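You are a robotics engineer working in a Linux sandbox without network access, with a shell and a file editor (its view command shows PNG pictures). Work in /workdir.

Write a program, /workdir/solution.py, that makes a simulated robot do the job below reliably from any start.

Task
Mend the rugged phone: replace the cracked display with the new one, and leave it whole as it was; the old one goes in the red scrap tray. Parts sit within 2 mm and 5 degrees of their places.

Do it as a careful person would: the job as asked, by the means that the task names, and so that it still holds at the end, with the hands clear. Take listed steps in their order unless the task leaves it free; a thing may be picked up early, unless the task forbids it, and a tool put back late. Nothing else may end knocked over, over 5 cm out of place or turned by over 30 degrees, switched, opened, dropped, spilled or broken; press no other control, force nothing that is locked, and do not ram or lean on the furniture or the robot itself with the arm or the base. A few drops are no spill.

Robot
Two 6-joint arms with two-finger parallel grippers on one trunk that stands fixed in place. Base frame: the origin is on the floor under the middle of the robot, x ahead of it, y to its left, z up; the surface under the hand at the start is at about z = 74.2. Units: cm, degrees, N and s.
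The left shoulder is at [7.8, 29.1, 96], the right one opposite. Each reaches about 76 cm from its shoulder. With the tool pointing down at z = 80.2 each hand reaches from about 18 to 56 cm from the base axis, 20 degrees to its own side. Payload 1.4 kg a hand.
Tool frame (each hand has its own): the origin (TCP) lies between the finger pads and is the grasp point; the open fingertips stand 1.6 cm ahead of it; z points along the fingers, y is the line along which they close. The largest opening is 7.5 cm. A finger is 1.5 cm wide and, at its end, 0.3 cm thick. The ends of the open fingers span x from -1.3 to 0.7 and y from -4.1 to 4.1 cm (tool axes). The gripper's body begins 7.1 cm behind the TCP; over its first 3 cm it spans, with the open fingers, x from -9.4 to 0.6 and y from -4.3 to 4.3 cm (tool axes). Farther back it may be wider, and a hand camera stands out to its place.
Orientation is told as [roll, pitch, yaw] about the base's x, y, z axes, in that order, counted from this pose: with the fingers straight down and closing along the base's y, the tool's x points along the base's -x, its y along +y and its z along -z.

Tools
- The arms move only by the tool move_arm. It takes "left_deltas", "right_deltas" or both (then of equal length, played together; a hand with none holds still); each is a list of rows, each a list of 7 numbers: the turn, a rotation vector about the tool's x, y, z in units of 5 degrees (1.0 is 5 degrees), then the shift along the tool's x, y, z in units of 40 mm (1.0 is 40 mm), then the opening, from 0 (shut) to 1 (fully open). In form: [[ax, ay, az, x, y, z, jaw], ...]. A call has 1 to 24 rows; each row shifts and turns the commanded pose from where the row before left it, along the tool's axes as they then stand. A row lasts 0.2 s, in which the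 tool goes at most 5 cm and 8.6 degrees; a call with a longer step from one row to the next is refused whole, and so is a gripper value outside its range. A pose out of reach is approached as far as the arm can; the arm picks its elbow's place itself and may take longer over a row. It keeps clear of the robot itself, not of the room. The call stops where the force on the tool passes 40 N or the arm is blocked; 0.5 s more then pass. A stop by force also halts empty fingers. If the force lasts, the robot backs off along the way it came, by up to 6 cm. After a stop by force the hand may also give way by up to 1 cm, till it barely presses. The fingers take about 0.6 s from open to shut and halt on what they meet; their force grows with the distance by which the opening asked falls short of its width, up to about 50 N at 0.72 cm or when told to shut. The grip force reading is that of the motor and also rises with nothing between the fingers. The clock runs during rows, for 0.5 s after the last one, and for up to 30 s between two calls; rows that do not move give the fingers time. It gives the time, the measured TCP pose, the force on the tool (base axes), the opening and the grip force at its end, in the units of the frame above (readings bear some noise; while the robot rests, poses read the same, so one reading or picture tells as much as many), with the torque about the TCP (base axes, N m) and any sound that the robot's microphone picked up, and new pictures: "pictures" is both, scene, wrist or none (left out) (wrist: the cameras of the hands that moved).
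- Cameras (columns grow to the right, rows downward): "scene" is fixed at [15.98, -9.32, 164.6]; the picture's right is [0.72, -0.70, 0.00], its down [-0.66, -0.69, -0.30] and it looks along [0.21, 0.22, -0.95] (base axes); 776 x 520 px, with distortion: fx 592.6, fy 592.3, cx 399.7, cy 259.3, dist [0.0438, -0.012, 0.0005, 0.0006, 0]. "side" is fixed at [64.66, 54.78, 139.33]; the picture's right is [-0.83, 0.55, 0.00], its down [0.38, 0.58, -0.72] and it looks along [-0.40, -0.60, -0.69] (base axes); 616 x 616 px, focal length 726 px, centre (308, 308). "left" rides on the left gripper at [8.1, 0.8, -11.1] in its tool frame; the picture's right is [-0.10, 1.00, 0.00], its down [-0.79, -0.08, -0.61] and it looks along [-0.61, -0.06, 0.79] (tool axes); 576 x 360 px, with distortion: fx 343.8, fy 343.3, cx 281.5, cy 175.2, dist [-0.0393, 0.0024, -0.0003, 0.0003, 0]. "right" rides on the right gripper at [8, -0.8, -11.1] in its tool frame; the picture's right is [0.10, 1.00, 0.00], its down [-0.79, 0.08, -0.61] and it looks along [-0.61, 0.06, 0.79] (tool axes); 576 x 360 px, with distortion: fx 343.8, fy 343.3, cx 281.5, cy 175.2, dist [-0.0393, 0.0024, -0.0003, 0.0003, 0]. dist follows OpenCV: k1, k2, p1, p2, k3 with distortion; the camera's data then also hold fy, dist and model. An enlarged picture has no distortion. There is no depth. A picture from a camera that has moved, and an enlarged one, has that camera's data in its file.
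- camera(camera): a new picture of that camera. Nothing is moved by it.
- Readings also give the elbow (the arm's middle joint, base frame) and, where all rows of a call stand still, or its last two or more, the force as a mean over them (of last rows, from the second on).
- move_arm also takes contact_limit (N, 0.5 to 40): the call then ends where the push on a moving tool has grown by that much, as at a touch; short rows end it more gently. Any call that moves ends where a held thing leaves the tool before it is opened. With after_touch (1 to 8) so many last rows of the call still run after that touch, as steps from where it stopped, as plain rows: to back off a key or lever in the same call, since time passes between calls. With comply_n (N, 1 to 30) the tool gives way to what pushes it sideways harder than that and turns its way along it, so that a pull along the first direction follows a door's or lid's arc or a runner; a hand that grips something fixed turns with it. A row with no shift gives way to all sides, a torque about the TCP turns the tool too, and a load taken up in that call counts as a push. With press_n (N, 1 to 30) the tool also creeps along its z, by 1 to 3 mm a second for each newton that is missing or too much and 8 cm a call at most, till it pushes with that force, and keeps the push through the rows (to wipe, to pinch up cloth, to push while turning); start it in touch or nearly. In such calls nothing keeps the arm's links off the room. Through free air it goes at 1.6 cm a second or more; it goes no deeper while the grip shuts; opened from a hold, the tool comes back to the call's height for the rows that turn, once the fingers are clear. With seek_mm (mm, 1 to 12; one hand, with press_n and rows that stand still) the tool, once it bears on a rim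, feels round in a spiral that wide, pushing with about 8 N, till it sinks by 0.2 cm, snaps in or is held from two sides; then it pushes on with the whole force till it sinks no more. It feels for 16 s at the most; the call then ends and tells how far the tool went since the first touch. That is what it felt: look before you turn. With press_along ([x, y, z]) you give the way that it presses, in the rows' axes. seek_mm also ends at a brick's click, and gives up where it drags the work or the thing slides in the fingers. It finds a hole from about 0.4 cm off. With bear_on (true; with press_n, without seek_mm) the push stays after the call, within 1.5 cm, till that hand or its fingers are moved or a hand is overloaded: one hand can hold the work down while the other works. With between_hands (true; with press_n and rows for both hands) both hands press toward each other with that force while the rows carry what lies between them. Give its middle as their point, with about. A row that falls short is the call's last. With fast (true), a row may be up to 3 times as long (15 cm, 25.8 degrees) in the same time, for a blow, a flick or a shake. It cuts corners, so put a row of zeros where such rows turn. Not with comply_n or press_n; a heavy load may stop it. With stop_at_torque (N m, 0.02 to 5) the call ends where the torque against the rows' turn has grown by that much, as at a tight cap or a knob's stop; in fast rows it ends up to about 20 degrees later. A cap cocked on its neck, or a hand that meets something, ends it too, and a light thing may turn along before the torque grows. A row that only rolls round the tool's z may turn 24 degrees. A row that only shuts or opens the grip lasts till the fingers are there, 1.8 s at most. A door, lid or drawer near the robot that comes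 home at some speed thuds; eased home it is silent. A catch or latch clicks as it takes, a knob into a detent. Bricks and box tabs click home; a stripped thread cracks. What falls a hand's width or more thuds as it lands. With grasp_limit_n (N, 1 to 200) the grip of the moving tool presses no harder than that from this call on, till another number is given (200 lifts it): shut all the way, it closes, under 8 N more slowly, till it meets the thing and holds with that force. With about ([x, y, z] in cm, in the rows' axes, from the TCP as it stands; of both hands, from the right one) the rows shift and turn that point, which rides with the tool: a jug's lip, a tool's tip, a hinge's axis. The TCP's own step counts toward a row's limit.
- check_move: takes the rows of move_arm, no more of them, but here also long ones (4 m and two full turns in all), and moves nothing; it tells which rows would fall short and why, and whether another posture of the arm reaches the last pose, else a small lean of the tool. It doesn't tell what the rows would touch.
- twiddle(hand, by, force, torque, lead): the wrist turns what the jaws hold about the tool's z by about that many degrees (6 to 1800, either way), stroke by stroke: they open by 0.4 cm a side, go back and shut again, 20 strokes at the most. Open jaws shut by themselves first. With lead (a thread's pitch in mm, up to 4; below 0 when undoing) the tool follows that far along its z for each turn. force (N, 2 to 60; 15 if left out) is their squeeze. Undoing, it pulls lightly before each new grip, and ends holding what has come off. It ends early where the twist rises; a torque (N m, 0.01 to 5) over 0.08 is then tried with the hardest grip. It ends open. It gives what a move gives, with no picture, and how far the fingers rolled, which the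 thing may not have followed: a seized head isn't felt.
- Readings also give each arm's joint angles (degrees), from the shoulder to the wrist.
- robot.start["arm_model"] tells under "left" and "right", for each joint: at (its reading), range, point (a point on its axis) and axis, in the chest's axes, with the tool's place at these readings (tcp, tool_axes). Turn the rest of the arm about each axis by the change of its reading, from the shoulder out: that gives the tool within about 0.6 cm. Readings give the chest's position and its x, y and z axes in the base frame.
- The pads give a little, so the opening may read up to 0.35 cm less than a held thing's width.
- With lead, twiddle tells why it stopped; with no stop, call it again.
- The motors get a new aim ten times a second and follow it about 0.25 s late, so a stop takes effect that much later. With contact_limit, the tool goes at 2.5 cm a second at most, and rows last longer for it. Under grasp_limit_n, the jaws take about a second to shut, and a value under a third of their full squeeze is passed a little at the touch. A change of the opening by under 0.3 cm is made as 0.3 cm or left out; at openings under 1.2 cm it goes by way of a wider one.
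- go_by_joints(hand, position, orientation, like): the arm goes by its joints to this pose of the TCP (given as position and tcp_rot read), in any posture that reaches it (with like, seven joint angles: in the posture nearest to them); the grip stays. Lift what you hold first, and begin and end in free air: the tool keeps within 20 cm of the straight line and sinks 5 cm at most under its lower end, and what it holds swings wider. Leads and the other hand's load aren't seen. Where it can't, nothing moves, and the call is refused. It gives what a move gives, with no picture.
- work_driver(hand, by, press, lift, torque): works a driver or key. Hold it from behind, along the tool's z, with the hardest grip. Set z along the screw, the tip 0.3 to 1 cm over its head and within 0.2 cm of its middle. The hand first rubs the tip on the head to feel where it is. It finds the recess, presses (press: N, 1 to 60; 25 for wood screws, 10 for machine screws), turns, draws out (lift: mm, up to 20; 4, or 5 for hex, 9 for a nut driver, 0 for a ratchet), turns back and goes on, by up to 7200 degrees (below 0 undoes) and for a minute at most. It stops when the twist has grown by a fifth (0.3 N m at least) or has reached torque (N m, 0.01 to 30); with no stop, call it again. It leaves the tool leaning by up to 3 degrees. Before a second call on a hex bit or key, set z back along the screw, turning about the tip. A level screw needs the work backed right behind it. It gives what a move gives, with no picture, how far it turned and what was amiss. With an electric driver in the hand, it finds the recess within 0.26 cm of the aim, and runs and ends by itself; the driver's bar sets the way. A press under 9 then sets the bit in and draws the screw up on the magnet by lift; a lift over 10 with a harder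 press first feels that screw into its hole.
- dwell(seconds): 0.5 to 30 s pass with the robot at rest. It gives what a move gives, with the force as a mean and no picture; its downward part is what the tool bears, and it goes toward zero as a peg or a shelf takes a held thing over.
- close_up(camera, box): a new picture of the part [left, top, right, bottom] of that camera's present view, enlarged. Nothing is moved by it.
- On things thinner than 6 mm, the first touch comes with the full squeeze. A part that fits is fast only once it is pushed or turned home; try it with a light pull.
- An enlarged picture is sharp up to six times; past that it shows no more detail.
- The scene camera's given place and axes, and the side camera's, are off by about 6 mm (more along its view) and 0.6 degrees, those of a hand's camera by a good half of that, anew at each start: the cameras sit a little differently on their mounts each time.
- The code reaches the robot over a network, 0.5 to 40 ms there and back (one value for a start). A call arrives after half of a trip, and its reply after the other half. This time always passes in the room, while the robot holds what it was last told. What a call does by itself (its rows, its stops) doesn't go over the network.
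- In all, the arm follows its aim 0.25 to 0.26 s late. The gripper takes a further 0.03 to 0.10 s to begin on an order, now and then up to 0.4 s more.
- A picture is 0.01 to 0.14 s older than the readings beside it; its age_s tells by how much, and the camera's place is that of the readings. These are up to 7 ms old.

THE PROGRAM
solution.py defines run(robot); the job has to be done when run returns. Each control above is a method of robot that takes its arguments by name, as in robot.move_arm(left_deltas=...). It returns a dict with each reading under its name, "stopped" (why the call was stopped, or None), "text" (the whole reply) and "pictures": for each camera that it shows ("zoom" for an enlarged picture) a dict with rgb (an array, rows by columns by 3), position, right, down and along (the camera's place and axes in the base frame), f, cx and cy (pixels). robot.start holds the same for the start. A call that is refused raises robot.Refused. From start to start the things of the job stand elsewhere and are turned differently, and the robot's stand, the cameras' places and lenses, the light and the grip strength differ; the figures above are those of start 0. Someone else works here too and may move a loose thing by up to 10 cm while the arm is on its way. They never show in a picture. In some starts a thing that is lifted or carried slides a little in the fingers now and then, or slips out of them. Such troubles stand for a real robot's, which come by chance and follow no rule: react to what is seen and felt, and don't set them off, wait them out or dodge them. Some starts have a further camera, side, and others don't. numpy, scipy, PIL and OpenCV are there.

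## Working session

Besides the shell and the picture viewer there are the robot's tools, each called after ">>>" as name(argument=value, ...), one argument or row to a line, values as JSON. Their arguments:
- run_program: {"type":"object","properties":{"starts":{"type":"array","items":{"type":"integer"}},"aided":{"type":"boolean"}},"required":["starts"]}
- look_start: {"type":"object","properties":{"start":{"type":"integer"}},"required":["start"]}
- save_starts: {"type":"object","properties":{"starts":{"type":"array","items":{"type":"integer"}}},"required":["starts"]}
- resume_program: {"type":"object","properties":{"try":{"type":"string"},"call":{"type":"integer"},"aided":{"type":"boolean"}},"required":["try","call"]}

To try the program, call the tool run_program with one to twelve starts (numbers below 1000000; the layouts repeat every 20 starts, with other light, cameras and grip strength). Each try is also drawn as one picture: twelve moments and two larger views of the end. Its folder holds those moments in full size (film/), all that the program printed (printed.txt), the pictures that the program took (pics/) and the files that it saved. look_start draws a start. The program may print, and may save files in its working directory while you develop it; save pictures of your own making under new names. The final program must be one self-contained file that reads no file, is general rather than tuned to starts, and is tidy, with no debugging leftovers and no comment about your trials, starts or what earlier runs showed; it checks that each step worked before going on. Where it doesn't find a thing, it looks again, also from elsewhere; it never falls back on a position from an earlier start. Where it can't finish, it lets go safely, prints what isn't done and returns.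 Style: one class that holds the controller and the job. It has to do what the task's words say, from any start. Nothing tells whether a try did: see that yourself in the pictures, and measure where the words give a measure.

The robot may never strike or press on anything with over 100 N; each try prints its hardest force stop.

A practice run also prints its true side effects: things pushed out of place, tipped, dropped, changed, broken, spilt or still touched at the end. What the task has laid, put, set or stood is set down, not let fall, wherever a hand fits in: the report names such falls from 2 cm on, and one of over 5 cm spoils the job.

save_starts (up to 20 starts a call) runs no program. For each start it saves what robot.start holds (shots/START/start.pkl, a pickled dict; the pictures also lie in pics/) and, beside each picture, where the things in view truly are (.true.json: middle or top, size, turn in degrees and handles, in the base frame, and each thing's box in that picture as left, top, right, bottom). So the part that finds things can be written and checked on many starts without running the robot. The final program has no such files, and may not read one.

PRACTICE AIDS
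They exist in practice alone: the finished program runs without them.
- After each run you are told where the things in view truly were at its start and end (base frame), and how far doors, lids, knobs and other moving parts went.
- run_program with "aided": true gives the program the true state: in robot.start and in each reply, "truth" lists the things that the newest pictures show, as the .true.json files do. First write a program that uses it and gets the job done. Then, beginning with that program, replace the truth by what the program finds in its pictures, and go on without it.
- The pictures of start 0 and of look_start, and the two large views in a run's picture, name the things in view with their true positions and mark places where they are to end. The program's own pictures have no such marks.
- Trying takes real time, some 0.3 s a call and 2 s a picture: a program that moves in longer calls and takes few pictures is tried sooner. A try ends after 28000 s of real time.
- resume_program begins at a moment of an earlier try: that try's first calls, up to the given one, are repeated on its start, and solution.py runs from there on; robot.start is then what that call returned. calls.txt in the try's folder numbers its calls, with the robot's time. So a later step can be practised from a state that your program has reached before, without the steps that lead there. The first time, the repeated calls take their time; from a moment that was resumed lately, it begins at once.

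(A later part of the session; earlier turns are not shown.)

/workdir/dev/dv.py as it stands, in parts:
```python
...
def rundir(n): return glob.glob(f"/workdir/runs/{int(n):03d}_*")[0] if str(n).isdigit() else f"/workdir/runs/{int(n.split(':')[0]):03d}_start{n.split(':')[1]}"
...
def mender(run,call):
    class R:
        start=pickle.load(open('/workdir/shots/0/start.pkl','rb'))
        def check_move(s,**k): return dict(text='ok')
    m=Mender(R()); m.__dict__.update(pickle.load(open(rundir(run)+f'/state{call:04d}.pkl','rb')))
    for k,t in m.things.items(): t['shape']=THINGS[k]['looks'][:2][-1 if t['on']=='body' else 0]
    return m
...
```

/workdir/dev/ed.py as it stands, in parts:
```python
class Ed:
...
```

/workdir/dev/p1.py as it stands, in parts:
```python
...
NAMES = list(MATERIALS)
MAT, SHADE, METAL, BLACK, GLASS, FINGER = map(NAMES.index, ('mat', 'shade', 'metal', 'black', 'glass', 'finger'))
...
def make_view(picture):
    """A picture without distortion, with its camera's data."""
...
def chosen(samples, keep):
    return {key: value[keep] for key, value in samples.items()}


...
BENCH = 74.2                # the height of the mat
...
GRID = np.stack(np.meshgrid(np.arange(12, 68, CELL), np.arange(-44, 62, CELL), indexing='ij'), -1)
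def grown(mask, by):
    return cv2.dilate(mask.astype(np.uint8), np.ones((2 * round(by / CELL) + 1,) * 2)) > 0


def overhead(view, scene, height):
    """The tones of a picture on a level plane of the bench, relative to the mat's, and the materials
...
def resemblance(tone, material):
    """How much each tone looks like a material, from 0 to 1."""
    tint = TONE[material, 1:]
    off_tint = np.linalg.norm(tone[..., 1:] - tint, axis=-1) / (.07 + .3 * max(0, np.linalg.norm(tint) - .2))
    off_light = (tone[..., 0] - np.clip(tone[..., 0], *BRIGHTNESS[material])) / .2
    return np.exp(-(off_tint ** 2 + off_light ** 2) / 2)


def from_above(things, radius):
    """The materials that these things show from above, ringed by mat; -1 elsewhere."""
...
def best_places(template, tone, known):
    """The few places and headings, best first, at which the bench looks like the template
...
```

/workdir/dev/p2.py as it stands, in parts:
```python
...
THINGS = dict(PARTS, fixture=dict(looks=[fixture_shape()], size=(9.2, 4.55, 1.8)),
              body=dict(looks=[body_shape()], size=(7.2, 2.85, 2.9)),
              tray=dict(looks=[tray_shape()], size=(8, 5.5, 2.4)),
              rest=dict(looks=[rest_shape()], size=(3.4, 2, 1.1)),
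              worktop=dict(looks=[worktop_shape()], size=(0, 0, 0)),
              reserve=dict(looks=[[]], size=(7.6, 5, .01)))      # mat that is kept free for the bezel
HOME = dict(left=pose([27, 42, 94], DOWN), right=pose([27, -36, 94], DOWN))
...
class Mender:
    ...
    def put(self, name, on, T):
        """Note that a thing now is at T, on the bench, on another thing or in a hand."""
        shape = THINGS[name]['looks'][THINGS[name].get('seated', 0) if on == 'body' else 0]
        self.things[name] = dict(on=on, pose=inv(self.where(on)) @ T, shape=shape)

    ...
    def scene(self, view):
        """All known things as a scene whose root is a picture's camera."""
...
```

View /tmp/a.png

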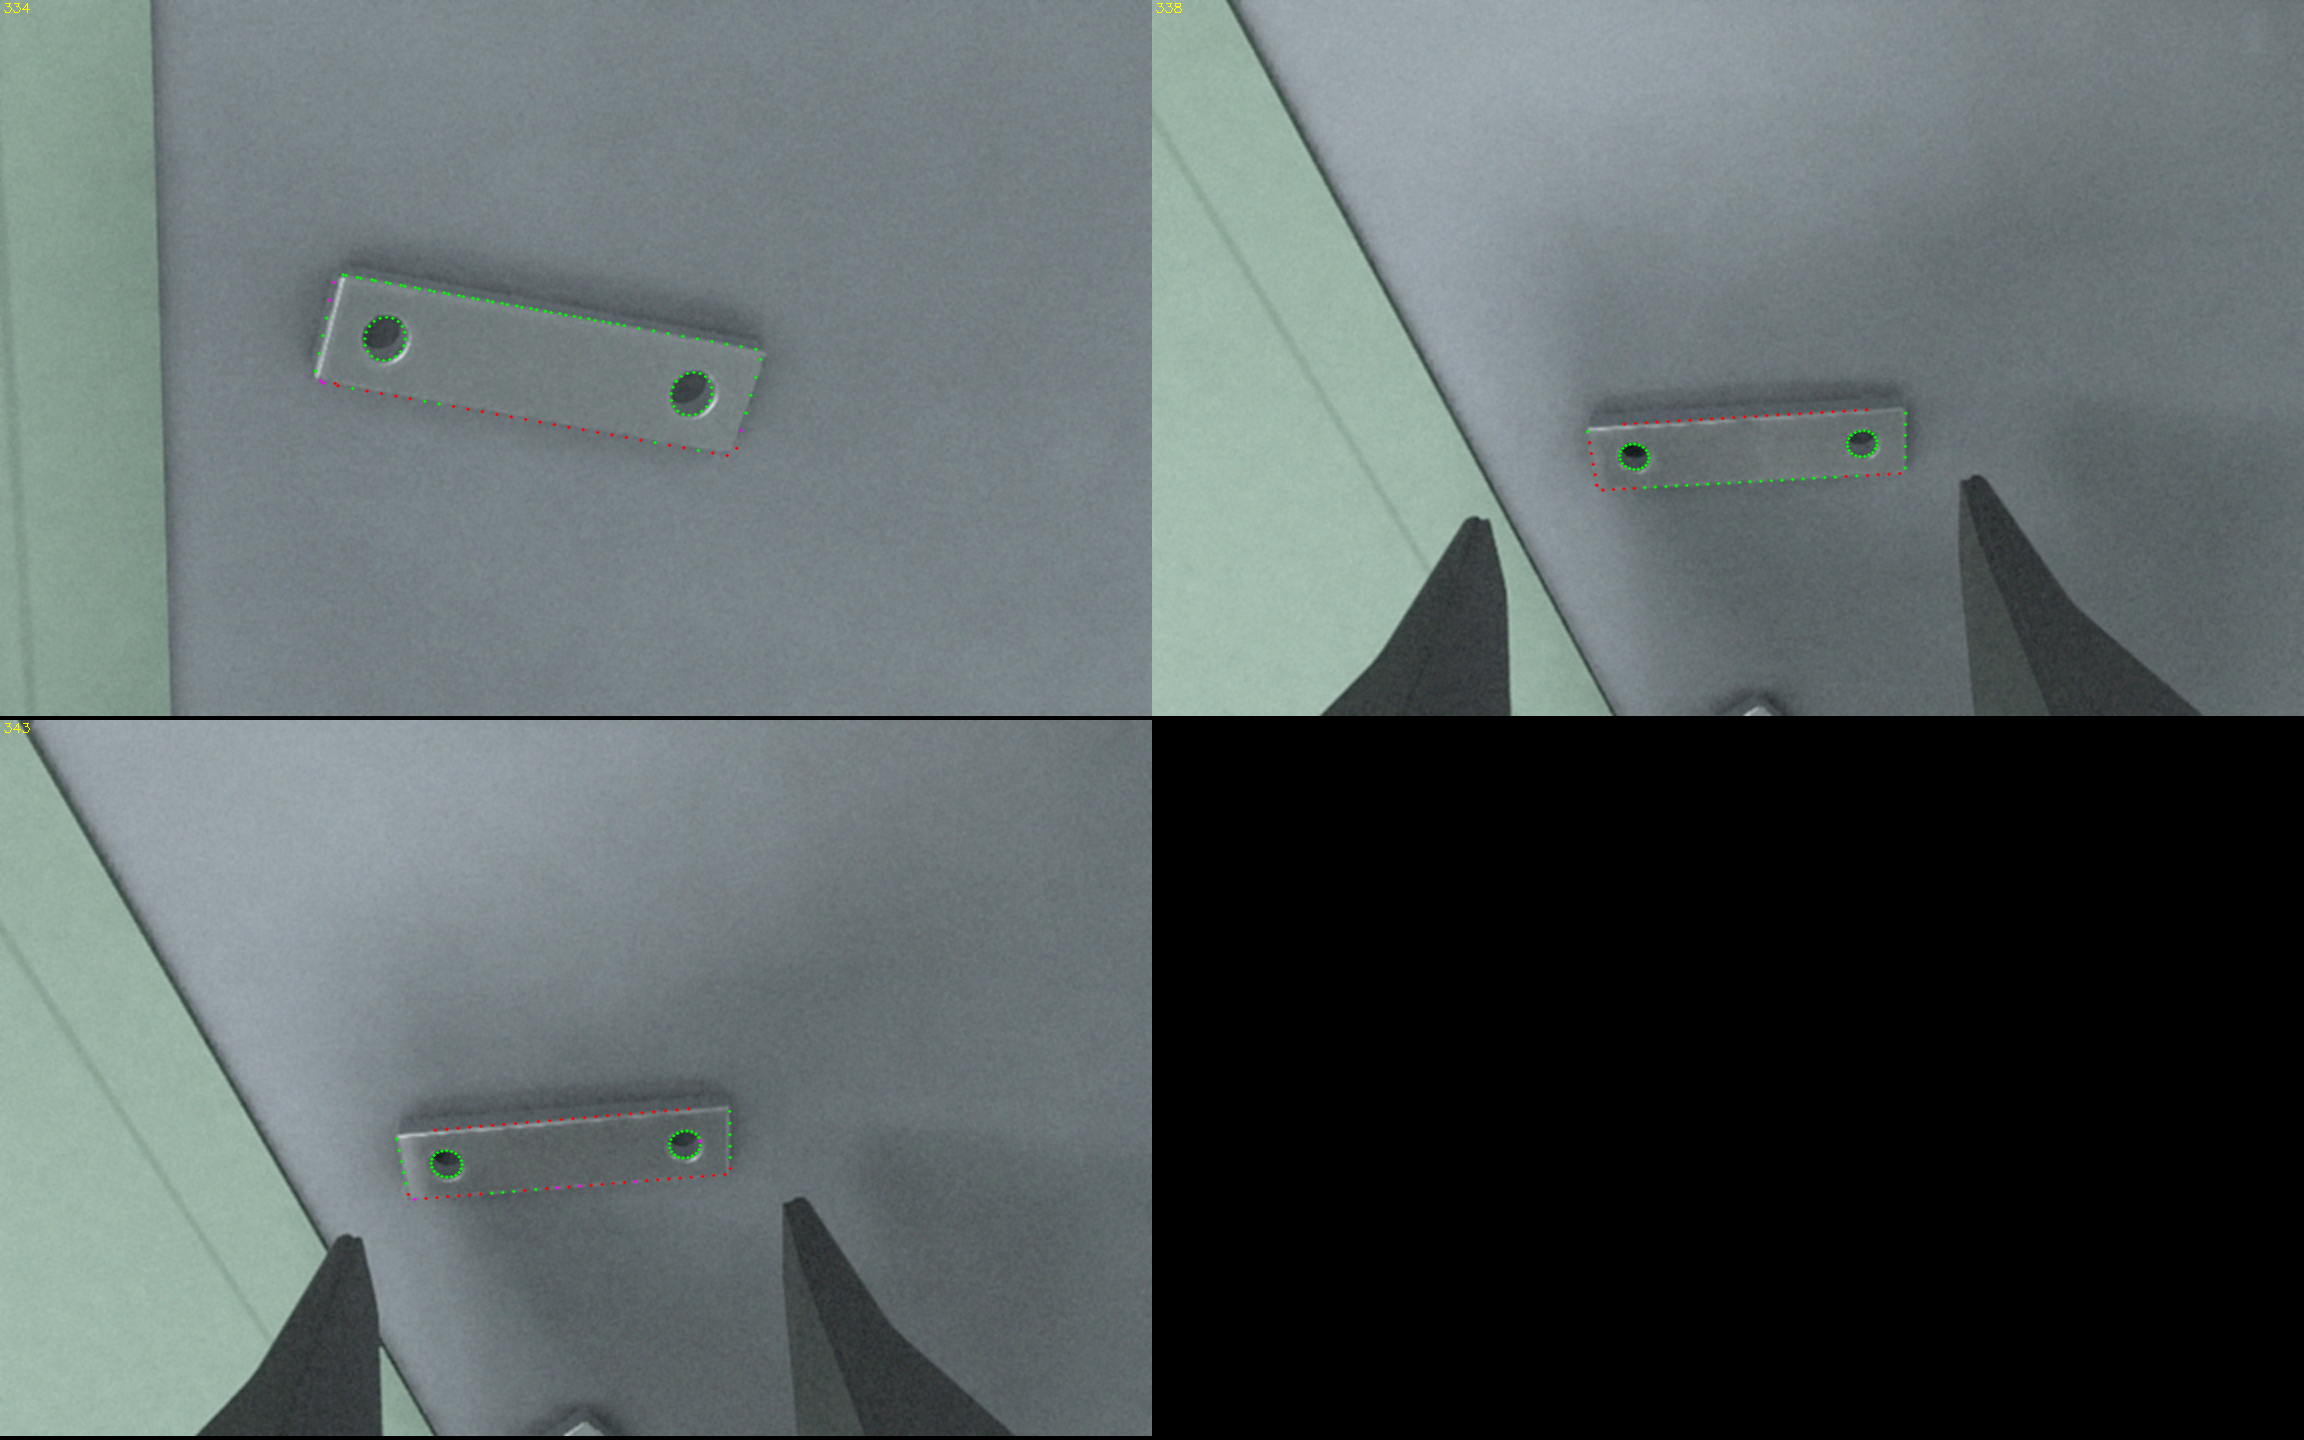

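```bash
cd /workdir; cat dev/dv.py; cat /tmp/m.py; cat dev/ed.py; sed -n 345,350p dev/p1.py; for s in 137 138 141 146; do echo == $s; grep -E "OFFMAT|=====|seek" runs/069_start$s/dev.txt | cut -c1-150 | tail -22; done
```

```text
import sys,glob; sys.path.insert(0,'/workdir/dev')
exec(open('/workdir/dev/p1.py').read()); exec(open('/workdir/dev/p2.py').read())
import pickle
from mont import mont
np.set_printoptions(precision=2,suppress=True,linewidth=170)
def drawfit(view,scene,names,z=1):
    S=visible_edges(view,scene,names); M,q=find_edges(view,S,3)
    im=cv2.resize((255*(view['rgb'][:,:,::-1]/255)**.7).astype(np.uint8),None,fx=z,fy=z,interpolation=cv2.INTER_CUBIC)
    for i,u in enumerate(S['uv']):
        good=q[i]>.4 and abs((M[i]-u)@S['normal'][i])<1.3
        cv2.circle(im,tuple(np.round(((u+.5)*z-.5)*16).astype(int)),16,(0,255,0) if good else (255,0,255) if q[i]>.4 else (0,0,255),-1,cv2.LINE_AA,4)
    return im
def rundir(n): return glob.glob(f"/workdir/runs/{int(n):03d}_*")[0] if str(n).isdigit() else f"/workdir/runs/{int(n.split(':')[0]):03d}_start{n.split(':')[1]}"
def tracks(n): return pickle.load(open(rundir(n)+'/log.pkl','rb'))['tracks']
def loadview(n,t):
    k,cam,p=t['pic']; return make_view(dict(p,rgb=cv2.imread(f'{rundir(n)}/v{k:04d}.png')[:,:,::-1].copy()))
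def dress(t,key='after'):
    sc={k:dict(on=v['on'],pose=v['pose'].copy()) for k,v in t[key].items()}
    for k,v in sc.items():
        if k in THINGS: v['shape']=THINGS[k]['looks'][t['looks'][k][0]] if t.get('looks',{}).get(k) else THINGS[k]['looks'][:2][-1 if v['on']=='body' else 0]
        elif k in('left','right'): v['shape']=hand_shape(k,t['w'][k],.15 if v['on']=='camera' else .6)
    for k,v in sc.items():
        if k in PARTS and (v['on']==t['pic'][1] or k in t.get('astray',())) and k not in t['names']: v['shape']=[dict(s,material=FINGER) for s in v['shape']]
    return sc
def show(n,calls,z=1,cols=3):
    T=tracks(n); ims=[]
    for c in calls:
        ts=[t for t in T if t['pic'][0]==c]
        if not ts: ims.append(f'{rundir(n)}/v{c:04d}.png'); continue
        names=list(dict.fromkeys(sum([list(t['names']) for t in ts],[])))
        last=ts[-1] if not ts[-1].get('astray') else max([t for t in ts if t['names']==ts[-1]['names']],key=lambda t:t['r'])
        im=drawfit(loadview(n,last),dress(last),names,z); cv2.putText(im,str(c),(3,12),0,.45,(0,255,255),1); ims.append(im)
    mont(ims,cols,W=576*z,H=360*z)
if __name__=='__main__':
    show(sys.argv[1],[int(c) for c in sys.argv[4:]],int(sys.argv[2]),int(sys.argv[3]))
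def oldview(run,name):
    l=[l for l in pickle.load(open(run+'/log.pkl','rb')) if l['tag']==name][0]
    v=make_view(dict(l['pic'],rgb=cv2.imread(f'{run}/{name}.png')[:,:,::-1].copy())); h=l['cam']
    P=pose(l['last'][h+'_position'],turn(*l['last'][h+'_tcp_rot'])@DOWN)
    return v,P,l['cal'],l['last'][h+'_gripper_width']

def redo(n,calls,z=2,cols=2,k=0):
    T=tracks(n); ims=[]
    for c in calls:
        t=[t for t in T if t['pic'][0]==c][k]; v=loadview(n,t); sc=dress(t,'before'); r=track(v,sc,t['names'],t['spreads'],t['search'])
        print(c,round(r,2),*[(a,gap(inv(PARTS[a]['seat'])@sc[a]['pose'],np.eye(4))) for a in t['spreads'] if a in PARTS and sc[a]['on']=='body'])
        im=drawfit(v,sc,t['names'],z); cv2.putText(im,str(c),(3,12),0,.45,(0,255,255),1); ims.append(im)
    mont(ims,cols,W=576*z,H=360*z)
def mender(run,call):
    class R:
        start=pickle.load(open('/workdir/shots/0/start.pkl','rb'))
        def check_move(s,**k): return dict(text='ok')
    m=Mender(R()); m.__dict__.update(pickle.load(open(rundir(run)+f'/state{call:04d}.pkl','rb')))
    for k,t in m.things.items(): t['shape']=THINGS[k]['looks'][:2][-1 if t['on']=='body' else 0]
    return m
def freemap(m):
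    pts=np.dstack([GRID,np.full(GRID.shape[:2],BENCH)]); g=m.ground(pts,0)>BENCH
    im=np.zeros(m.free.shape+(3,),np.uint8); im[m.free]=(90,160,90); im[g,2]=255
    im=cv2.resize(im[::-1,::-1],None,fx=1.5,fy=1.5,interpolation=0)
    for x in range(20,68,10): cv2.putText(im,str(x),(0,int((68-x)*7.5)),0,.4,(255,255,255),1)
    for y in range(-40,56,10): cv2.putText(im,str(y),(int((56-y)*7.5),415),0,.4,(255,255,255),1)
    return im
import sys,json; sys.path.insert(0,'/workdir/dev'); sys.argv=['x']
from dv import *
def load(path):
    j=json.load(open(path+'.json')); j['rgb']=cv2.imread(path+'.png')[:,:,::-1].copy(); return j
run='68:140'; m=mender(run,469); m.put('worktop','bench',m.where('fixture')); m.free=np.zeros(GRID.shape[:2],bool)
fs=sorted(glob.glob(rundir(run)+'/pics/*_scene.json')); print(fs[-3:])
v=dict(make_view(load(fs[-1][:-5])),camera='scene')
m.tool=lambda h:HOME[h]
name='bezel'; m.put(name,'bench',np.eye(4)); length,width,height=THINGS[name]['size']
template=from_above({name:m.things[name]},np.hypot(length,width)+1.5)
others={k:n for k,n in m.scene(v).items() if k!=name}
print(best_places(template,*overhead(v,others,BENCH+1+.8*height)))
class Ed:
    def __init__(s,p): s.p='/workdir/dev/'+p; s.s=open(s.p).read()
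    def __call__(s,a,b):
        assert s.s.count(a)==1,(a,s.s.count(a)); s.s=s.s.replace(a,b); open(s.p,'w').write(s.s)
    def fn(s,name,new,indent='    '):
        import re
        m=re.search(rf'^{indent}def {name}\(.*?(?=^{indent}def |^{indent}# ---|^def |^# ---|^class |^[A-Z]|\Z)',s.s,re.S|re.M); assert m,name
        tail=m.group(0)[len(m.group(0).rstrip('\n')):]
        s.s=s.s[:m.start()]+(indent+new.strip()+tail if new else '')+s.s[m.end():]; open(s.p,'w').write(s.s)
        rgb = cv2.undistort(rgb, lens[0], np.array(picture['dist']), None, lens[1])
    axes = Rotation.from_matrix(np.c_[picture['right'], picture['down'], picture['along']]).as_matrix()
    return dict(rgb=rgb.astype(np.float32), f=f, centre=centre, size=np.array(rgb.shape[1::-1]),
                pose=pose(picture['position'], axes))


== 137
[129] =====  bezel t=202
[185] =====  near bracket t=286
[207] OFFMAT near bracket [ 36.    43.89  74.1  -15.  ]
[207] =====  far bracket t=311
[234] OFFMAT far bracket [42.   40.39 74.1  20.  ]
[234] ===== scrap cracked display t=342
[268] =====  new display t=384
[317] =====  far bracket t=426
[422] TROUBLE in seek the far bracket is nowhere to be seen
[433]   seek far bracket [41.93 40.32 73.96 20.51] tilt [ 3.66 -6.73]
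[475]   seek far bracket [41.92 40.56 73.89 19.93] tilt [ 2.62 -9.01]
[495]   seek far bracket [41.93 40.32 73.97 19.91] tilt [ 2.13 -4.01]
[563] =====  near bracket t=792
[628]   seek near bracket [ 48.36   9.    77.33 -13.23] tilt [-21.07   2.15]
[782] TROUBLE in seek the near bracket is nowhere to be seen
[810]   seek near bracket [ 35.63 -13.38  74.4    0.74] tilt [-1.49  1.05]
[887]   seek near bracket [ 33.22 -14.77  76.42  -0.25] tilt [-1.76 -5.68]
[955]   seek near bracket [ 35.38 -13.7   74.43  -0.87] tilt [-1.48  0.83]
[1037] TROUBLE in seek the near bracket is nowhere to be seen
[1098] TROUBLE in seek the near bracket is nowhere to be seen
[1162]   seek near bracket [ 35.83 -15.45  74.52  -0.46] tilt [-1.76  1.16]
[1169] ===== withdraw t=1830
== 138
[716] =====  near bracket t=1075
[791] TROUBLE in seek the near bracket is nowhere to be seen
[857] TROUBLE in seek the near bracket is nowhere to be seen
[908]   seek near bracket [ 44.25   5.14  77.46 -13.69] tilt [-22.65  -1.32]
[950]   seek near bracket [ 44.17   5.17  77.56 -15.63] tilt [-23.98  -2.03]
[1000]   seek near bracket [ 44.16   5.17  77.56 -16.14] tilt [-23.8   -1.91]
[1075]   seek near bracket [ 44.15   5.24  77.62 -20.05] tilt [-29.98  -3.46]
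[1116]   seek near bracket [ 44.15   5.14  77.6  -15.6 ] tilt [-24.66  -1.77]
[1253]   seek near bracket [44.55  5.02 76.9  -0.03] tilt [ 0.66 -2.84]
[1395] =====  bezel t=2108
[1453] =====  orange bumper t=2161
[1469]   seek orange bumper [ 48.12  38.2   73.99 -19.97] tilt [ 2.54 -2.42]
[1547] =====  grey bumper t=2251
[1628] TROUBLE in seek the grey bumper is nowhere to be seen
[1703] TROUBLE in seek the grey bumper is nowhere to be seen
[1777] TROUBLE in seek the grey bumper is nowhere to be seen
[1847] TROUBLE in seek the grey bumper is nowhere to be seen
[1921] TROUBLE in seek the grey bumper is nowhere to be seen
[1996] TROUBLE in seek the grey bumper is nowhere to be seen
[2070] TROUBLE in seek the grey bumper is nowhere to be seen
[2144] TROUBLE in seek the grey bumper is nowhere to be seen
[2144] ===== withdraw t=2903
== 141
[29] =====  grey bumper t=30
[77] OFFMAT lay a pose was out of reach of the left arm
[77] OFFMAT grey bumper [30.  36.2 74.1 15. ]
[77] =====  orange bumper t=115
[131] OFFMAT orange bumper [ 48.   33.7  74.1 -20. ]
[131] =====  bezel t=196
[244] =====  near bracket t=406
[271] OFFMAT near bracket [ 36.   35.7  74.1 -15. ]
[271] =====  far bracket t=436
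[299] OFFMAT far bracket [42.  32.2 74.1 20. ]
[299] ===== scrap cracked display t=468
[333] =====  new display t=510
[387] =====  far bracket t=555
[463] TROUBLE in seek the far bracket is nowhere to be seen
[497]   seek far bracket [ 29.75  41.84  73.44 -23.  ] tilt [  3.24 -22.39]
[534]   seek far bracket [ 34.18  42.31  73.5  -22.74] tilt [  2.88 -23.1 ]
[579]   seek far bracket [ 38.48  42.7   73.5  -23.58] tilt [  4.44 -22.7 ]
[616]   seek far bracket [ 42.85  43.23  73.48 -25.32] tilt [  1.41 -22.57]
[709] TROUBLE in seek the far bracket is nowhere to be seen
[735]   seek far bracket [41.94 32.57 73.8  20.  ] tilt [ 2.85 -9.58]
[764]   seek far bracket [41.88 32.57 73.9  21.  ] tilt [ 4.52 -5.09]
[769] ===== withdraw t=1239
== 146
[83] OFFMAT lay a pose was out of reach of the left arm
[83] OFFMAT grey bumper [30.   45.12 74.1  15.  ]
[83] =====  orange bumper t=129
[136] OFFMAT orange bumper [ 48.    42.62  74.1  -20.  ]
[136] =====  bezel t=214
[194] =====  near bracket t=310
[218] OFFMAT near bracket [ 36.    44.62  74.1  -15.  ]
[218] =====  far bracket t=338
[237] OFFMAT lay the far bracket was not where it had been
[237] OFFMAT far bracket [42.   41.12 74.1  20.  ]
[237] ===== scrap cracked display t=363
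[271] =====  new display t=406
[313] =====  far bracket t=441
[338]   seek far bracket [ 35.72  44.56  74.05 -14.47] tilt [1.28 1.95]
[359]   seek far bracket [ 35.75  44.55  74.19 -14.11] tilt [2.12 7.65]
[380]   seek far bracket [ 35.71  44.55  74.19 -14.88] tilt [0.78 8.84]
[401]   seek far bracket [ 35.7   44.54  74.24 -14.62] tilt [1.29 8.01]
[422]   seek far bracket [ 35.7   44.55  74.19 -14.4 ] tilt [1.7  8.67]
[443]   seek far bracket [ 35.72  44.56  74.18 -14.08] tilt [2.63 8.1 ]
[464]   seek far bracket [ 35.72  44.54  74.2  -14.95] tilt [0.8  7.07]
[487]   seek far bracket [ 35.74  44.54  74.15 -14.48] tilt [1.57 7.78]
[492] ===== withdraw t=753
```

```bash
cd /workdir; grep -h -E "inspect .*bracket (0\.[1-9]|1)" runs/06*/dev.txt | wc -l;  grep -E "inspect .*bracket (0\.[1-9]|1)" runs/0[56]*/dev.txt | sed 's/runs\///;s/dev.txt://' | cut -c1-120; ls runs/069_start137/pics | head -5; ls runs/069_start137/pics | wc -l
```

```text
53
066_start120/[361]   inspect near bracket 1.00 [33.61  8.45 76.81  1.16]
066_start120/[426]   inspect far bracket 0.99 [44.15  1.94 74.45 -0.51]
066_start120/[752]   inspect far bracket 1.00 [46.18  0.62 74.91  2.92]
066_start120/[841]   inspect near bracket 1.00 [29.99 20.36 74.23  1.12]
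066_start127/[374]   inspect near bracket 0.98 [41.45  6.21 76.79  1.12]
066_start127/[559]   inspect far bracket 0.98 [53.43  6.35 76.77  1.34]
066_start128/[383]   inspect near bracket 0.80 [33.62 14.61 76.9   0.12]
066_start128/[449]   inspect near bracket 0.75 [33.59 14.63 77.37 -5.83]
066_start128/[474]   inspect near bracket 0.98 [33.75 14.54 76.78  0.19]
066_start128/[540]   inspect far bracket 0.82 [41.87 19.51 74.25  0.8 ]
066_start128/[566]   inspect far bracket 0.72 [42.14 19.88 74.51  2.15]
066_start128/[576]   inspect far bracket 0.77 [42.63 19.76 74.26  1.42]
066_start128/[602]   inspect far bracket 0.76 [42.72 20.   74.28 -0.66]
066_start128/[628]   inspect far bracket 0.81 [42.65 20.3  74.31 -1.36]
066_start128/[654]   inspect far bracket 0.78 [41.94 20.63 74.69 -0.91]
066_start128/[679]   inspect far bracket 0.96 [42.24 20.66 74.38 -1.13]
066_start128/[705]   inspect far bracket 0.85 [41.82 21.23 75.56 -0.82]
066_start128/[730]   inspect far bracket 0.96 [41.64 21.44 75.39 -1.12]
067_start128/[542]   inspect far bracket 0.78 [42.46 19.61 74.17  1.94]
067_start128/[575]   inspect far bracket 1.00 [41.02 23.18 74.01  4.55]
067_start128/[608]   inspect far bracket 1.00 [41.36 27.12 74.13  4.05]
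068_start143/[265]   inspect far bracket 0.94 [43.69 10.   76.8  -0.11]
069_start137/[433]   inspect far bracket 0.61 [41.93 40.32 73.96 20.51]
069_start137/[475]   inspect far bracket 0.63 [41.92 40.56 73.89 19.93]
069_start137/[495]   inspect far bracket 0.60 [41.93 40.32 73.97 19.91]
069_start137/[628]   inspect near bracket 0.87 [ 48.36   9.    77.33 -13.23]
069_start137/[810]   inspect near bracket 0.87 [ 35.63 -13.38  74.4    0.74]
069_start137/[887]   inspect near bracket 0.61 [ 33.22 -14.77  76.42  -0.25]
069_start137/[955]   inspect near bracket 0.62 [ 35.38 -13.7   74.43  -0.87]
069_start137/[1162]   inspect near bracket 0.92 [ 35.83 -15.45  74.52  -0.46]
069_start138/[439]   inspect far bracket 0.64 [ 35.8   40.09  73.98 -15.07]
069_start138/[568]   inspect far bracket 0.61 [ 35.81  40.13  74.04 -14.89]
069_start138/[623]   inspect far bracket 0.74 [ 35.85  40.13  74.   -14.66]
069_start138/[908]   inspect near bracket 0.94 [ 44.25   5.14  77.46 -13.69]
069_start138/[950]   inspect near bracket 0.91 [ 44.17   5.17  77.56 -15.63]
069_start138/[1000]   inspect near bracket 0.90 [ 44.16   5.17  77.56 -16.14]
069_start138/[1075]   inspect near bracket 0.88 [ 44.15   5.24  77.62 -20.05]
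069_start138/[1116]   inspect near bracket 0.85 [ 44.15   5.14  77.6  -15.6 ]
069_start138/[1253]   inspect near bracket 0.98 [44.55  5.02 76.9  -0.03]
069_start141/[497]   inspect far bracket 0.68 [ 29.75  41.84  73.44 -23.  ]
069_start141/[534]   inspect far bracket 0.70 [ 34.18  42.31  73.5  -22.74]
069_start141/[579]   inspect far bracket 0.70 [ 38.48  42.7   73.5  -23.58]
069_start141/[616]   inspect far bracket 0.70 [ 42.85  43.23  73.48 -25.32]
069_start141/[735]   inspect far bracket 0.62 [41.94 32.57 73.8  20.  ]
069_start141/[764]   inspect far bracket 0.61 [41.88 32.57 73.9  21.  ]
069_start146/[338]   inspect far bracket 0.69 [ 35.72  44.56  74.05 -14.47]
069_start146/[359]   inspect far bracket 0.72 [ 35.75  44.55  74.19 -14.11]
069_start146/[380]   inspect far bracket 0.68 [ 35.71  44.55  74.19 -14.88]
069_start146/[401]   inspect far bracket 0.71 [ 35.7   44.54  74.24 -14.62]
069_start146/[422]   inspect far bracket 0.67 [ 35.7   44.55  74.19 -14.4 ]
069_start146/[443]   inspect far bracket 0.72 [ 35.72  44.56  74.18 -14.08]
069_start146/[464]   inspect far bracket 0.70 [ 35.72  44.54  74.2  -14.95]
069_start146/[487]   inspect far bracket 0.73 [ 35.74  44.54  74.15 -14.48]
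000_left.json
000_left.png
000_right.json
000_right.png
000_scene.json
950
```

```bash
cd /workdir; rm -f /tmp/a.png; python3 dev/dv.py 69:137 1 3 433 628 810 887 955 1162 | tail; cp /tmp/a.png /tmp/b.png; rm /tmp/a.png; python3 dev/dv.py 69:141 1 3 497 534 735; python3 dev/mont.py 1 /tmp/b.png /tmp/a.png >/dev/null 2>&1; cat dev/mont.py; grep -E "TRUTH near|TRUTH far" runs/069_start137/dev.txt | awk '{$1="";print}' | uniq | sort | uniq -c | sort -rn | head
```

```text
import sys, cv2, numpy as np
def mont(files, cols=3, out='/tmp/a.png', W=576, H=360):
    ims=[]
    for f in files:
        im = cv2.imread(f) if isinstance(f,str) else f
        s=min(W/im.shape[1],H/im.shape[0])
        if abs(s-1)>0.01: im=cv2.resize(im,None,fx=s,fy=s,interpolation=cv2.INTER_AREA if s<1 else cv2.INTER_CUBIC)
        c=np.zeros((H,W,3),np.uint8); im=im[:H,:W]; c[:im.shape[0],:im.shape[1]]=im
        if isinstance(f,str): cv2.putText(c,f.split('/')[-1][:-4],(3,12),0,0.45,(0,255,255),1)
        ims.append(c)
    while len(ims)%cols: ims.append(ims[0]*0)
    cv2.imwrite(out,np.vstack([np.hstack(ims[i:i+cols]) for i in range(0,len(ims),cols)]))
if __name__=='__main__':
    mont(sys.argv[2:],int(sys.argv[1]))
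    261  TRUTH near bracket [40.3, 49.2, 74.2] yaw -104.0 tilt 0
    220  TRUTH near bracket [48.9, 9.5, 76.9] yaw -91.0 tilt 0
     76  TRUTH far bracket [42.2, 39.8, 74.4] yaw -70.0 tilt 0
     67  TRUTH far bracket [40.3, 49.2, 74.2] yaw -104.0 tilt 0
     37  TRUTH near bracket [48.9, 9.6, 76.9] yaw -89.0 tilt 0
      9  TRUTH far bracket [35.9, 42.8, 74.2] yaw -105.0 tilt 0
      3  TRUTH near bracket [48.9, 9.5, 76.9] yaw -90.0 tilt 0
      1  TRUTH near bracket [48.9, 9.4, 76.9] yaw -90.0 tilt 0
```

View /tmp/b.png

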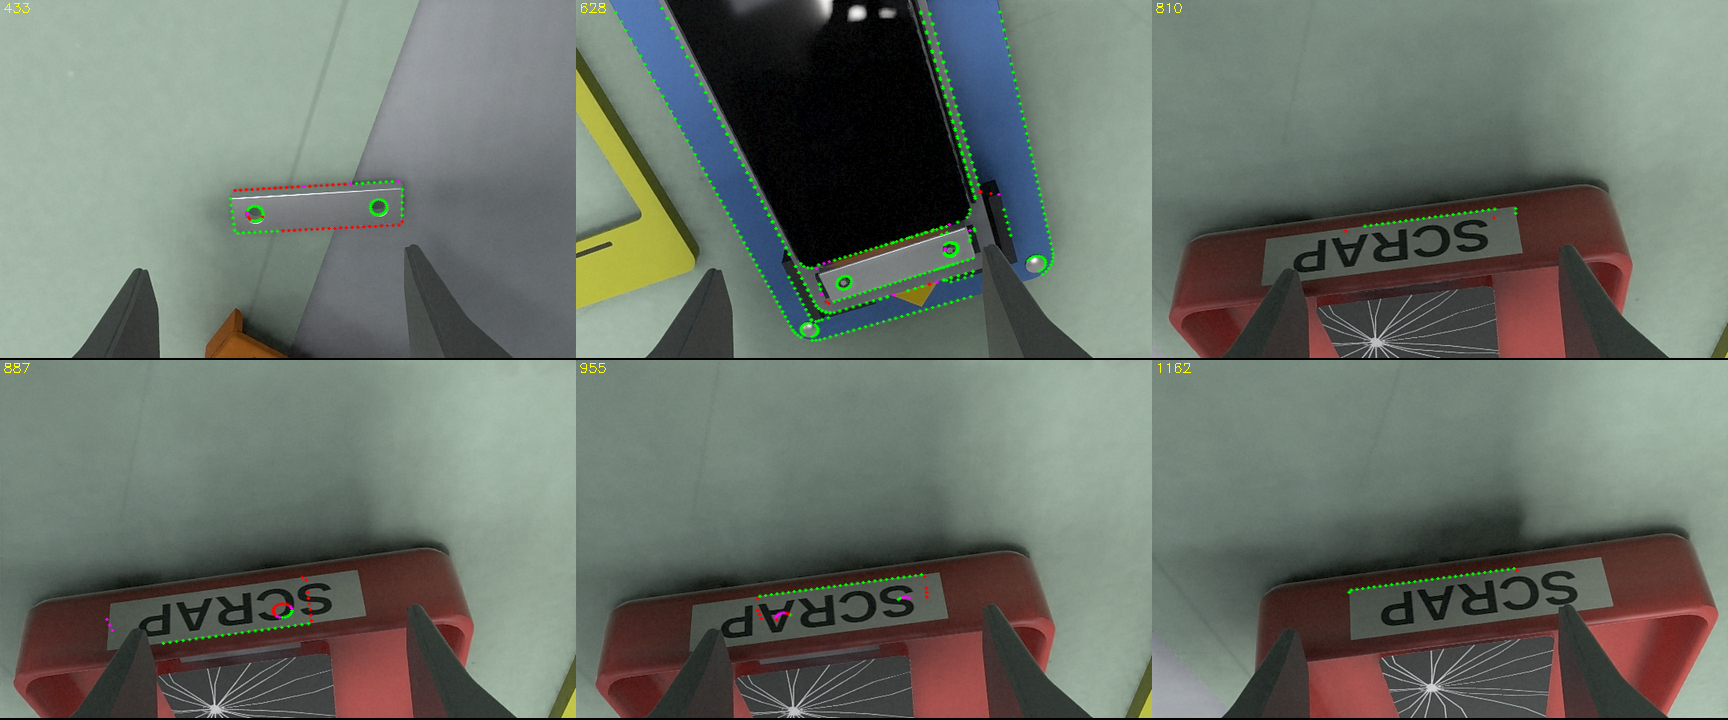

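```bash
cd /workdir/dev; cp p1.py p1_069.py; cp p2.py p2_069.py; cat > e53.py <<'EOF'
from ed import Ed
e=Ed('p1.py')
e("MAT, SHADE, METAL, BLACK, GLASS, FINGER = map(NAMES.index, ('mat', 'shade', 'metal', 'black', 'glass', 'finger'))",
"""MAT, SHADE, WORKTOP, METAL, BLACK, GLASS, FINGER = map(
    NAMES.index, ('mat', 'shade', 'worktop', 'metal', 'black', 'glass', 'finger'))""")
e("""    dark = np.isin(material, (BLACK, GLASS)).all(0)
    return chosen(S, in_front & border & ~dark & (material != FINGER).all(0))""",
"""    faint = np.isin(material, (BLACK, GLASS)).all(0) | np.isin(material, (METAL, WORKTOP)).all(0)
    return chosen(S, in_front & border & ~faint & (material != FINGER).all(0))""")
e("(side * 31, side * 70)","(side * 30, side * 70)")
e("""    expected = np.max([grown(known == m, .2) * resemblance(tone, {MAT: SHADE, GLASS: BLACK}.get(m, m))
                       for m in np.unique(known)], axis=0)
""","""    expected = np.max([grown(known == m, .2) * resemblance(tone, {MAT: SHADE, GLASS: BLACK}.get(m, m))
                       for m in np.unique(known)] + [(known == WORKTOP) * resemblance(tone, SHADE)], axis=0)
""")
e.s+='''

def hole_pairs(tone, known):
    """The places and headings of pairs of dark spots that lie as far apart as a bracket's holes,
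    which are all that tells it from the grey worktop."""
    ring = cv2.circle(np.zeros((5, 5), np.uint8), (2, 2), 2, 1)
    darker = (cv2.erode(tone[..., 0], ring) - tone[..., 0]) * grown(known == WORKTOP, 3)
    spots = GRID[(darker > .05) & (darker == cv2.dilate(darker, np.ones((5, 5)))) & np.isin(known, (MAT, WORKTOP))]
    return [(*(a + b) / 2, np.degrees(np.arctan2(*(a - b)[::-1])) % 180 - 90)
            for a, b in itertools.combinations(spots, 2) if abs(np.linalg.norm(a - b) - 3.18) < .4][:3]
'''
open(e.p,'w').write(e.s)
EOF
PYTHONPATH=. python3 e53.py
cat > /tmp/hp.py <<'EOF'
import sys,json; sys.path.insert(0,'/workdir/dev'); args=sys.argv[1:]; sys.argv=['x']
from dv import *
def load(path):
    j=json.load(open(path+'.json')); j['rgb']=cv2.imread(path+'.png')[:,:,::-1].copy(); return j
run,call,name=args[0],int(args[1]),args[2]; m=mender(run,call); m.tool=lambda h:HOME[h]
m.put(name,'bench',np.eye(4)); length,width,height=THINGS[name]['size']
template=from_above({name:m.things[name]},np.hypot(length,width)+1.5)
fs=[f for f in sorted(glob.glob(rundir(run)+'/pics/*_[ls]*.json'),key=lambda f:int(f.split('/')[-1].split('_')[0])) if 'side' not in f and 'true' not in f and 'zoom' not in f]
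for f in fs[int(args[3]):int(args[4])]:
    v=dict(make_view(load(f[:-5])),camera='scene')
    others={k:n for k,n in m.scene(v).items() if k not in(name,'left','right')}
    o=overhead(v,others,BENCH+1+.8*height); o2=overhead(v,others,BENCH+.8*height)
    print(f.split('/')[-1],v['pose'][:3,3],'best',np.array(best_places(template,*o)).round(0).tolist(),'holes',np.array(hole_pairs(*o)).round(0).tolist(),np.array(hole_pairs(*o2)).round(0).tolist())
EOF
cd ..; python3 /tmp/hp.py 69:137 317 'far bracket' 5 20; python3 /tmp/hp.py 69:141 387 'far bracket' 5 22;  python3 /tmp/hp.py 69:146 313 'far bracket' 5 12
```

```text
209_left.json [21.59 -0.93 84.58] best [[47.0, 14.0, 82.0], [42.0, 11.0, 0.0], [50.0, 14.0, -82.0], [45.0, 12.0, -22.0]] holes [] []
369_scene.json [ 43.26  14.34 170.46] best [[25.0, 38.0, 0.0], [32.0, 44.0, -90.0], [33.0, 46.0, -8.0], [25.0, 36.0, 0.0]] holes [] [[42.0, 39.0, 22.0]]
381_left.json [ 26.37  38.98 101.17] best [[43.0, 40.0, 22.0], [62.0, 35.0, -8.0], [40.0, 41.0, -90.0], [43.0, 38.0, 22.0]] holes [[36.0, 43.0, -17.0], [42.0, 40.0, 37.0], [43.0, 40.0, 18.0]] [[37.0, 43.0, -17.0], [43.0, 40.0, 37.0], [43.0, 40.0, 17.0]]
399_left.json [ 26.53  24.92 101.11] best [[62.0, -8.0, 45.0], [43.0, 39.0, 30.0], [43.0, 42.0, -30.0], [55.0, 40.0, -90.0]] holes [[42.0, 39.0, 21.0], [43.0, 39.0, 8.0], [43.0, 39.0, 10.0]] [[43.0, 39.0, 21.0], [43.0, 40.0, 10.0], [44.0, 40.0, 22.0]]
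407_left.json [ 16.38  39.03 100.99] best [[43.0, 39.0, 15.0], [41.0, 51.0, -30.0], [62.0, 35.0, -8.0], [64.0, 36.0, -90.0]] holes [[41.0, 50.0, -17.0], [43.0, 40.0, 17.0]] [[42.0, 50.0, -16.0], [44.0, 40.0, 38.0], [44.0, 40.0, 21.0]]
416_left.json [ 16.68  24.91 100.89] best [[40.0, 8.0, 15.0], [43.0, 40.0, -90.0], [41.0, 40.0, -90.0], [41.0, 47.0, -60.0]] holes [[43.0, 39.0, 18.0]] [[45.0, 39.0, 21.0]]
424_left.json [ 26.6   10.96 100.89] best [[62.0, 35.0, -45.0], [49.0, 27.0, 8.0], [61.0, 33.0, 0.0], [47.0, 26.0, -75.0]] holes [] []
433_left.json [ 16.51  11.08 100.81] best [[55.0, 38.0, -90.0], [57.0, 38.0, -90.0], [40.0, 9.0, 0.0], [62.0, 38.0, -90.0]] holes [] []
448_left.json [ 26.88  -2.92 101.26] best [[62.0, -6.0, 8.0], [63.0, -7.0, 75.0], [46.0, 6.0, -90.0], [39.0, 6.0, -90.0]] holes [] []
462_left.json [ 16.58  -2.9  101.17] best [[62.0, -6.0, 15.0], [64.0, -8.0, 82.0], [32.0, -25.0, -90.0], [38.0, -26.0, 82.0]] holes [] []
473_scene.json [ 43.26  14.34 170.46] best [[25.0, 38.0, 0.0], [33.0, 46.0, -8.0], [32.0, 44.0, -82.0], [25.0, 36.0, 8.0]] holes [] [[42.0, 39.0, 22.0]]
500_scene.json [ 43.26  14.34 170.46] best [[25.0, 38.0, 0.0], [33.0, 46.0, -8.0], [32.0, 44.0, -82.0], [25.0, 36.0, 8.0]] holes [] [[42.0, 39.0, 22.0]]
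513_left.json [ 26.39  39.03 101.09] best [[42.0, 40.0, 22.0], [43.0, 38.0, 15.0], [62.0, 34.0, -8.0], [40.0, 41.0, -90.0]] holes [[41.0, 50.0, -7.0], [41.0, 49.0, -18.0], [43.0, 40.0, 22.0]] [[41.0, 50.0, -4.0], [41.0, 50.0, -16.0]]
536_scene.json [ 43.26  14.34 170.46] best [[25.0, 38.0, 0.0], [33.0, 46.0, -8.0], [32.0, 44.0, -82.0], [25.0, 36.0, 8.0]] holes [] [[42.0, 39.0, 22.0]]
570_left.json [25.74 23.65 90.45] best [[35.0, 21.0, 0.0], [35.0, 23.0, 0.0], [50.0, 8.0, 0.0], [35.0, 19.0, -8.0]] holes [] []
213_left.json [ 21.47 -11.11  84.8 ] best [[44.0, 0.0, -90.0], [38.0, -26.0, 45.0], [57.0, 4.0, 38.0]] holes [] []
218_scene.json [  2.52 -22.4  198.66] best [[35.0, -36.0, -90.0], [29.0, 12.0, 22.0], [23.0, -33.0, -30.0], [44.0, -36.0, -45.0]] holes [] []
223_left.json [ 21.58 -11.06  84.72] best [[44.0, 0.0, -90.0], [38.0, -27.0, 45.0], [57.0, 4.0, 38.0]] holes [] []
228_scene.json [  2.52 -22.4  198.66] best [[35.0, -36.0, -90.0], [23.0, -33.0, -22.0], [29.0, 12.0, 22.0], [44.0, -36.0, -60.0]] holes [] []
233_left.json [ 21.5  -11.15  84.79] best [[44.0, 0.0, -90.0], [38.0, -26.0, 45.0]] holes [] []
238_scene.json [  2.52 -22.4  198.66] best [[35.0, -37.0, -90.0], [29.0, 12.0, 22.0], [23.0, -33.0, -30.0], [44.0, -36.0, -22.0]] holes [] []
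243_left.json [ 21.46 -11.13  84.72] best [[44.0, 0.0, -90.0], [57.0, 4.0, 38.0], [38.0, -27.0, 45.0]] holes [] []
250_scene.json [  2.52 -22.4  198.66] best [[35.0, -37.0, -90.0], [29.0, 12.0, 22.0], [23.0, -33.0, -22.0], [24.0, -35.0, -90.0]] holes [] []
255_left.json [ 21.37 -11.02  84.77] best [[44.0, 0.0, -90.0], [38.0, -27.0, 45.0]] holes [] []
260_scene.json [  2.52 -22.4  198.66] best [[35.0, -37.0, -90.0], [29.0, 12.0, 22.0], [23.0, -33.0, -22.0], [44.0, -36.0, -15.0]] holes [] []
265_left.json [ 21.54 -11.25  84.67] best [[44.0, 0.0, -90.0]] holes [] []
270_scene.json [  2.52 -22.4  198.66] best [[35.0, -37.0, -90.0], [29.0, 12.0, 22.0], [23.0, -33.0, -30.0], [44.0, -36.0, -45.0]] holes [] []
275_left.json [ 21.38 -11.24  84.73] best [[44.0, 0.0, -90.0], [38.0, -27.0, 45.0]] holes [] []
443_scene.json [  2.52 -22.4  198.66] best [[55.0, -40.0, 75.0], [57.0, -41.0, 38.0], [33.0, -32.0, -45.0], [53.0, -39.0, 75.0]] holes [] [[42.0, -33.0, 79.0]]
451_left.json [ 26.78  28.73 100.75] best [[42.0, 29.0, 22.0], [59.0, 31.0, -90.0], [39.0, 30.0, -90.0], [61.0, 31.0, -90.0]] holes [[36.0, 32.0, -11.0], [42.0, 29.0, 22.0]] [[36.0, 32.0, -14.0], [43.0, 29.0, 25.0]]
460_left.json [ 26.46  14.84 101.1 ] best [[41.0, 28.0, 15.0], [39.0, 28.0, -90.0], [37.0, 28.0, -90.0], [43.0, 28.0, -75.0]] holes [[35.0, 30.0, -12.0], [41.0, 28.0, 23.0]] [[35.0, 31.0, -15.0], [42.0, 28.0, 27.0]]
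468_left.json [ 16.1   28.83 101.35] best [[43.0, 29.0, 30.0], [41.0, 30.0, 82.0], [26.0, 30.0, -90.0], [39.0, 30.0, -90.0]] holes [[43.0, 30.0, 25.0]] [[44.0, 30.0, 24.0]]
220_left.json [28.34 -0.38 89.92] best [[45.0, 12.0, -90.0], [44.0, 11.0, -38.0], [53.0, -21.0, -90.0], [37.0, 9.0, 82.0]] holes [] []
364_scene.json [ 19.18  -2.51 165.17] best [[29.0, -41.0, 8.0], [39.0, 9.0, 30.0], [15.0, -24.0, 0.0], [43.0, 53.0, -15.0]] holes [[36.0, 44.0, -15.0], [39.0, -43.0, 66.0], [40.0, -43.0, -87.0]] [[37.0, 44.0, -14.0], [43.0, 41.0, 23.0], [43.0, 56.0, -15.0]]
372_left.json [ 26.46  38.93 100.76] best [[40.0, 43.0, 0.0], [35.0, 44.0, -8.0], [41.0, 41.0, 30.0], [36.0, 46.0, -15.0]] holes [[36.0, 45.0, -18.0], [41.0, 42.0, 22.0]] [[36.0, 45.0, -15.0], [42.0, 42.0, 23.0]]
390_scene.json [ 19.18  -2.51 165.17] best [[29.0, -40.0, 75.0], [39.0, 9.0, 30.0], [43.0, 54.0, -15.0], [15.0, -24.0, 0.0]] holes [[36.0, 44.0, -15.0], [39.0, -43.0, 69.0], [42.0, 41.0, 23.0]] [[37.0, 44.0, -14.0], [43.0, 41.0, 23.0]]
412_scene.json [ 19.18  -2.51 165.17] best [[30.0, -40.0, 75.0], [39.0, 9.0, 30.0], [15.0, -24.0, 0.0], [43.0, 53.0, -15.0]] holes [[36.0, 44.0, -15.0], [40.0, -43.0, -83.0], [42.0, 41.0, 23.0]] [[37.0, 44.0, -14.0], [40.0, -43.0, -87.0], [43.0, 41.0, 23.0]]
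434_scene.json [ 19.18  -2.51 165.17] best [[30.0, -40.0, 75.0], [39.0, 9.0, 30.0], [15.0, -24.0, 0.0], [43.0, 53.0, -15.0]] holes [[36.0, 44.0, -15.0], [40.0, -43.0, -83.0], [42.0, 41.0, 23.0]] [[37.0, -42.0, 47.0], [37.0, 44.0, -14.0], [40.0, 55.0, -70.0]]
456_scene.json [ 19.18  -2.51 165.17] best [[29.0, -41.0, 0.0], [39.0, 9.0, 30.0], [15.0, -24.0, 0.0], [43.0, 54.0, -15.0]] holes [[36.0, 44.0, -15.0], [40.0, -43.0, -86.0], [42.0, 41.0, 23.0]] [[37.0, 44.0, -14.0], [43.0, 41.0, 23.0]]
```

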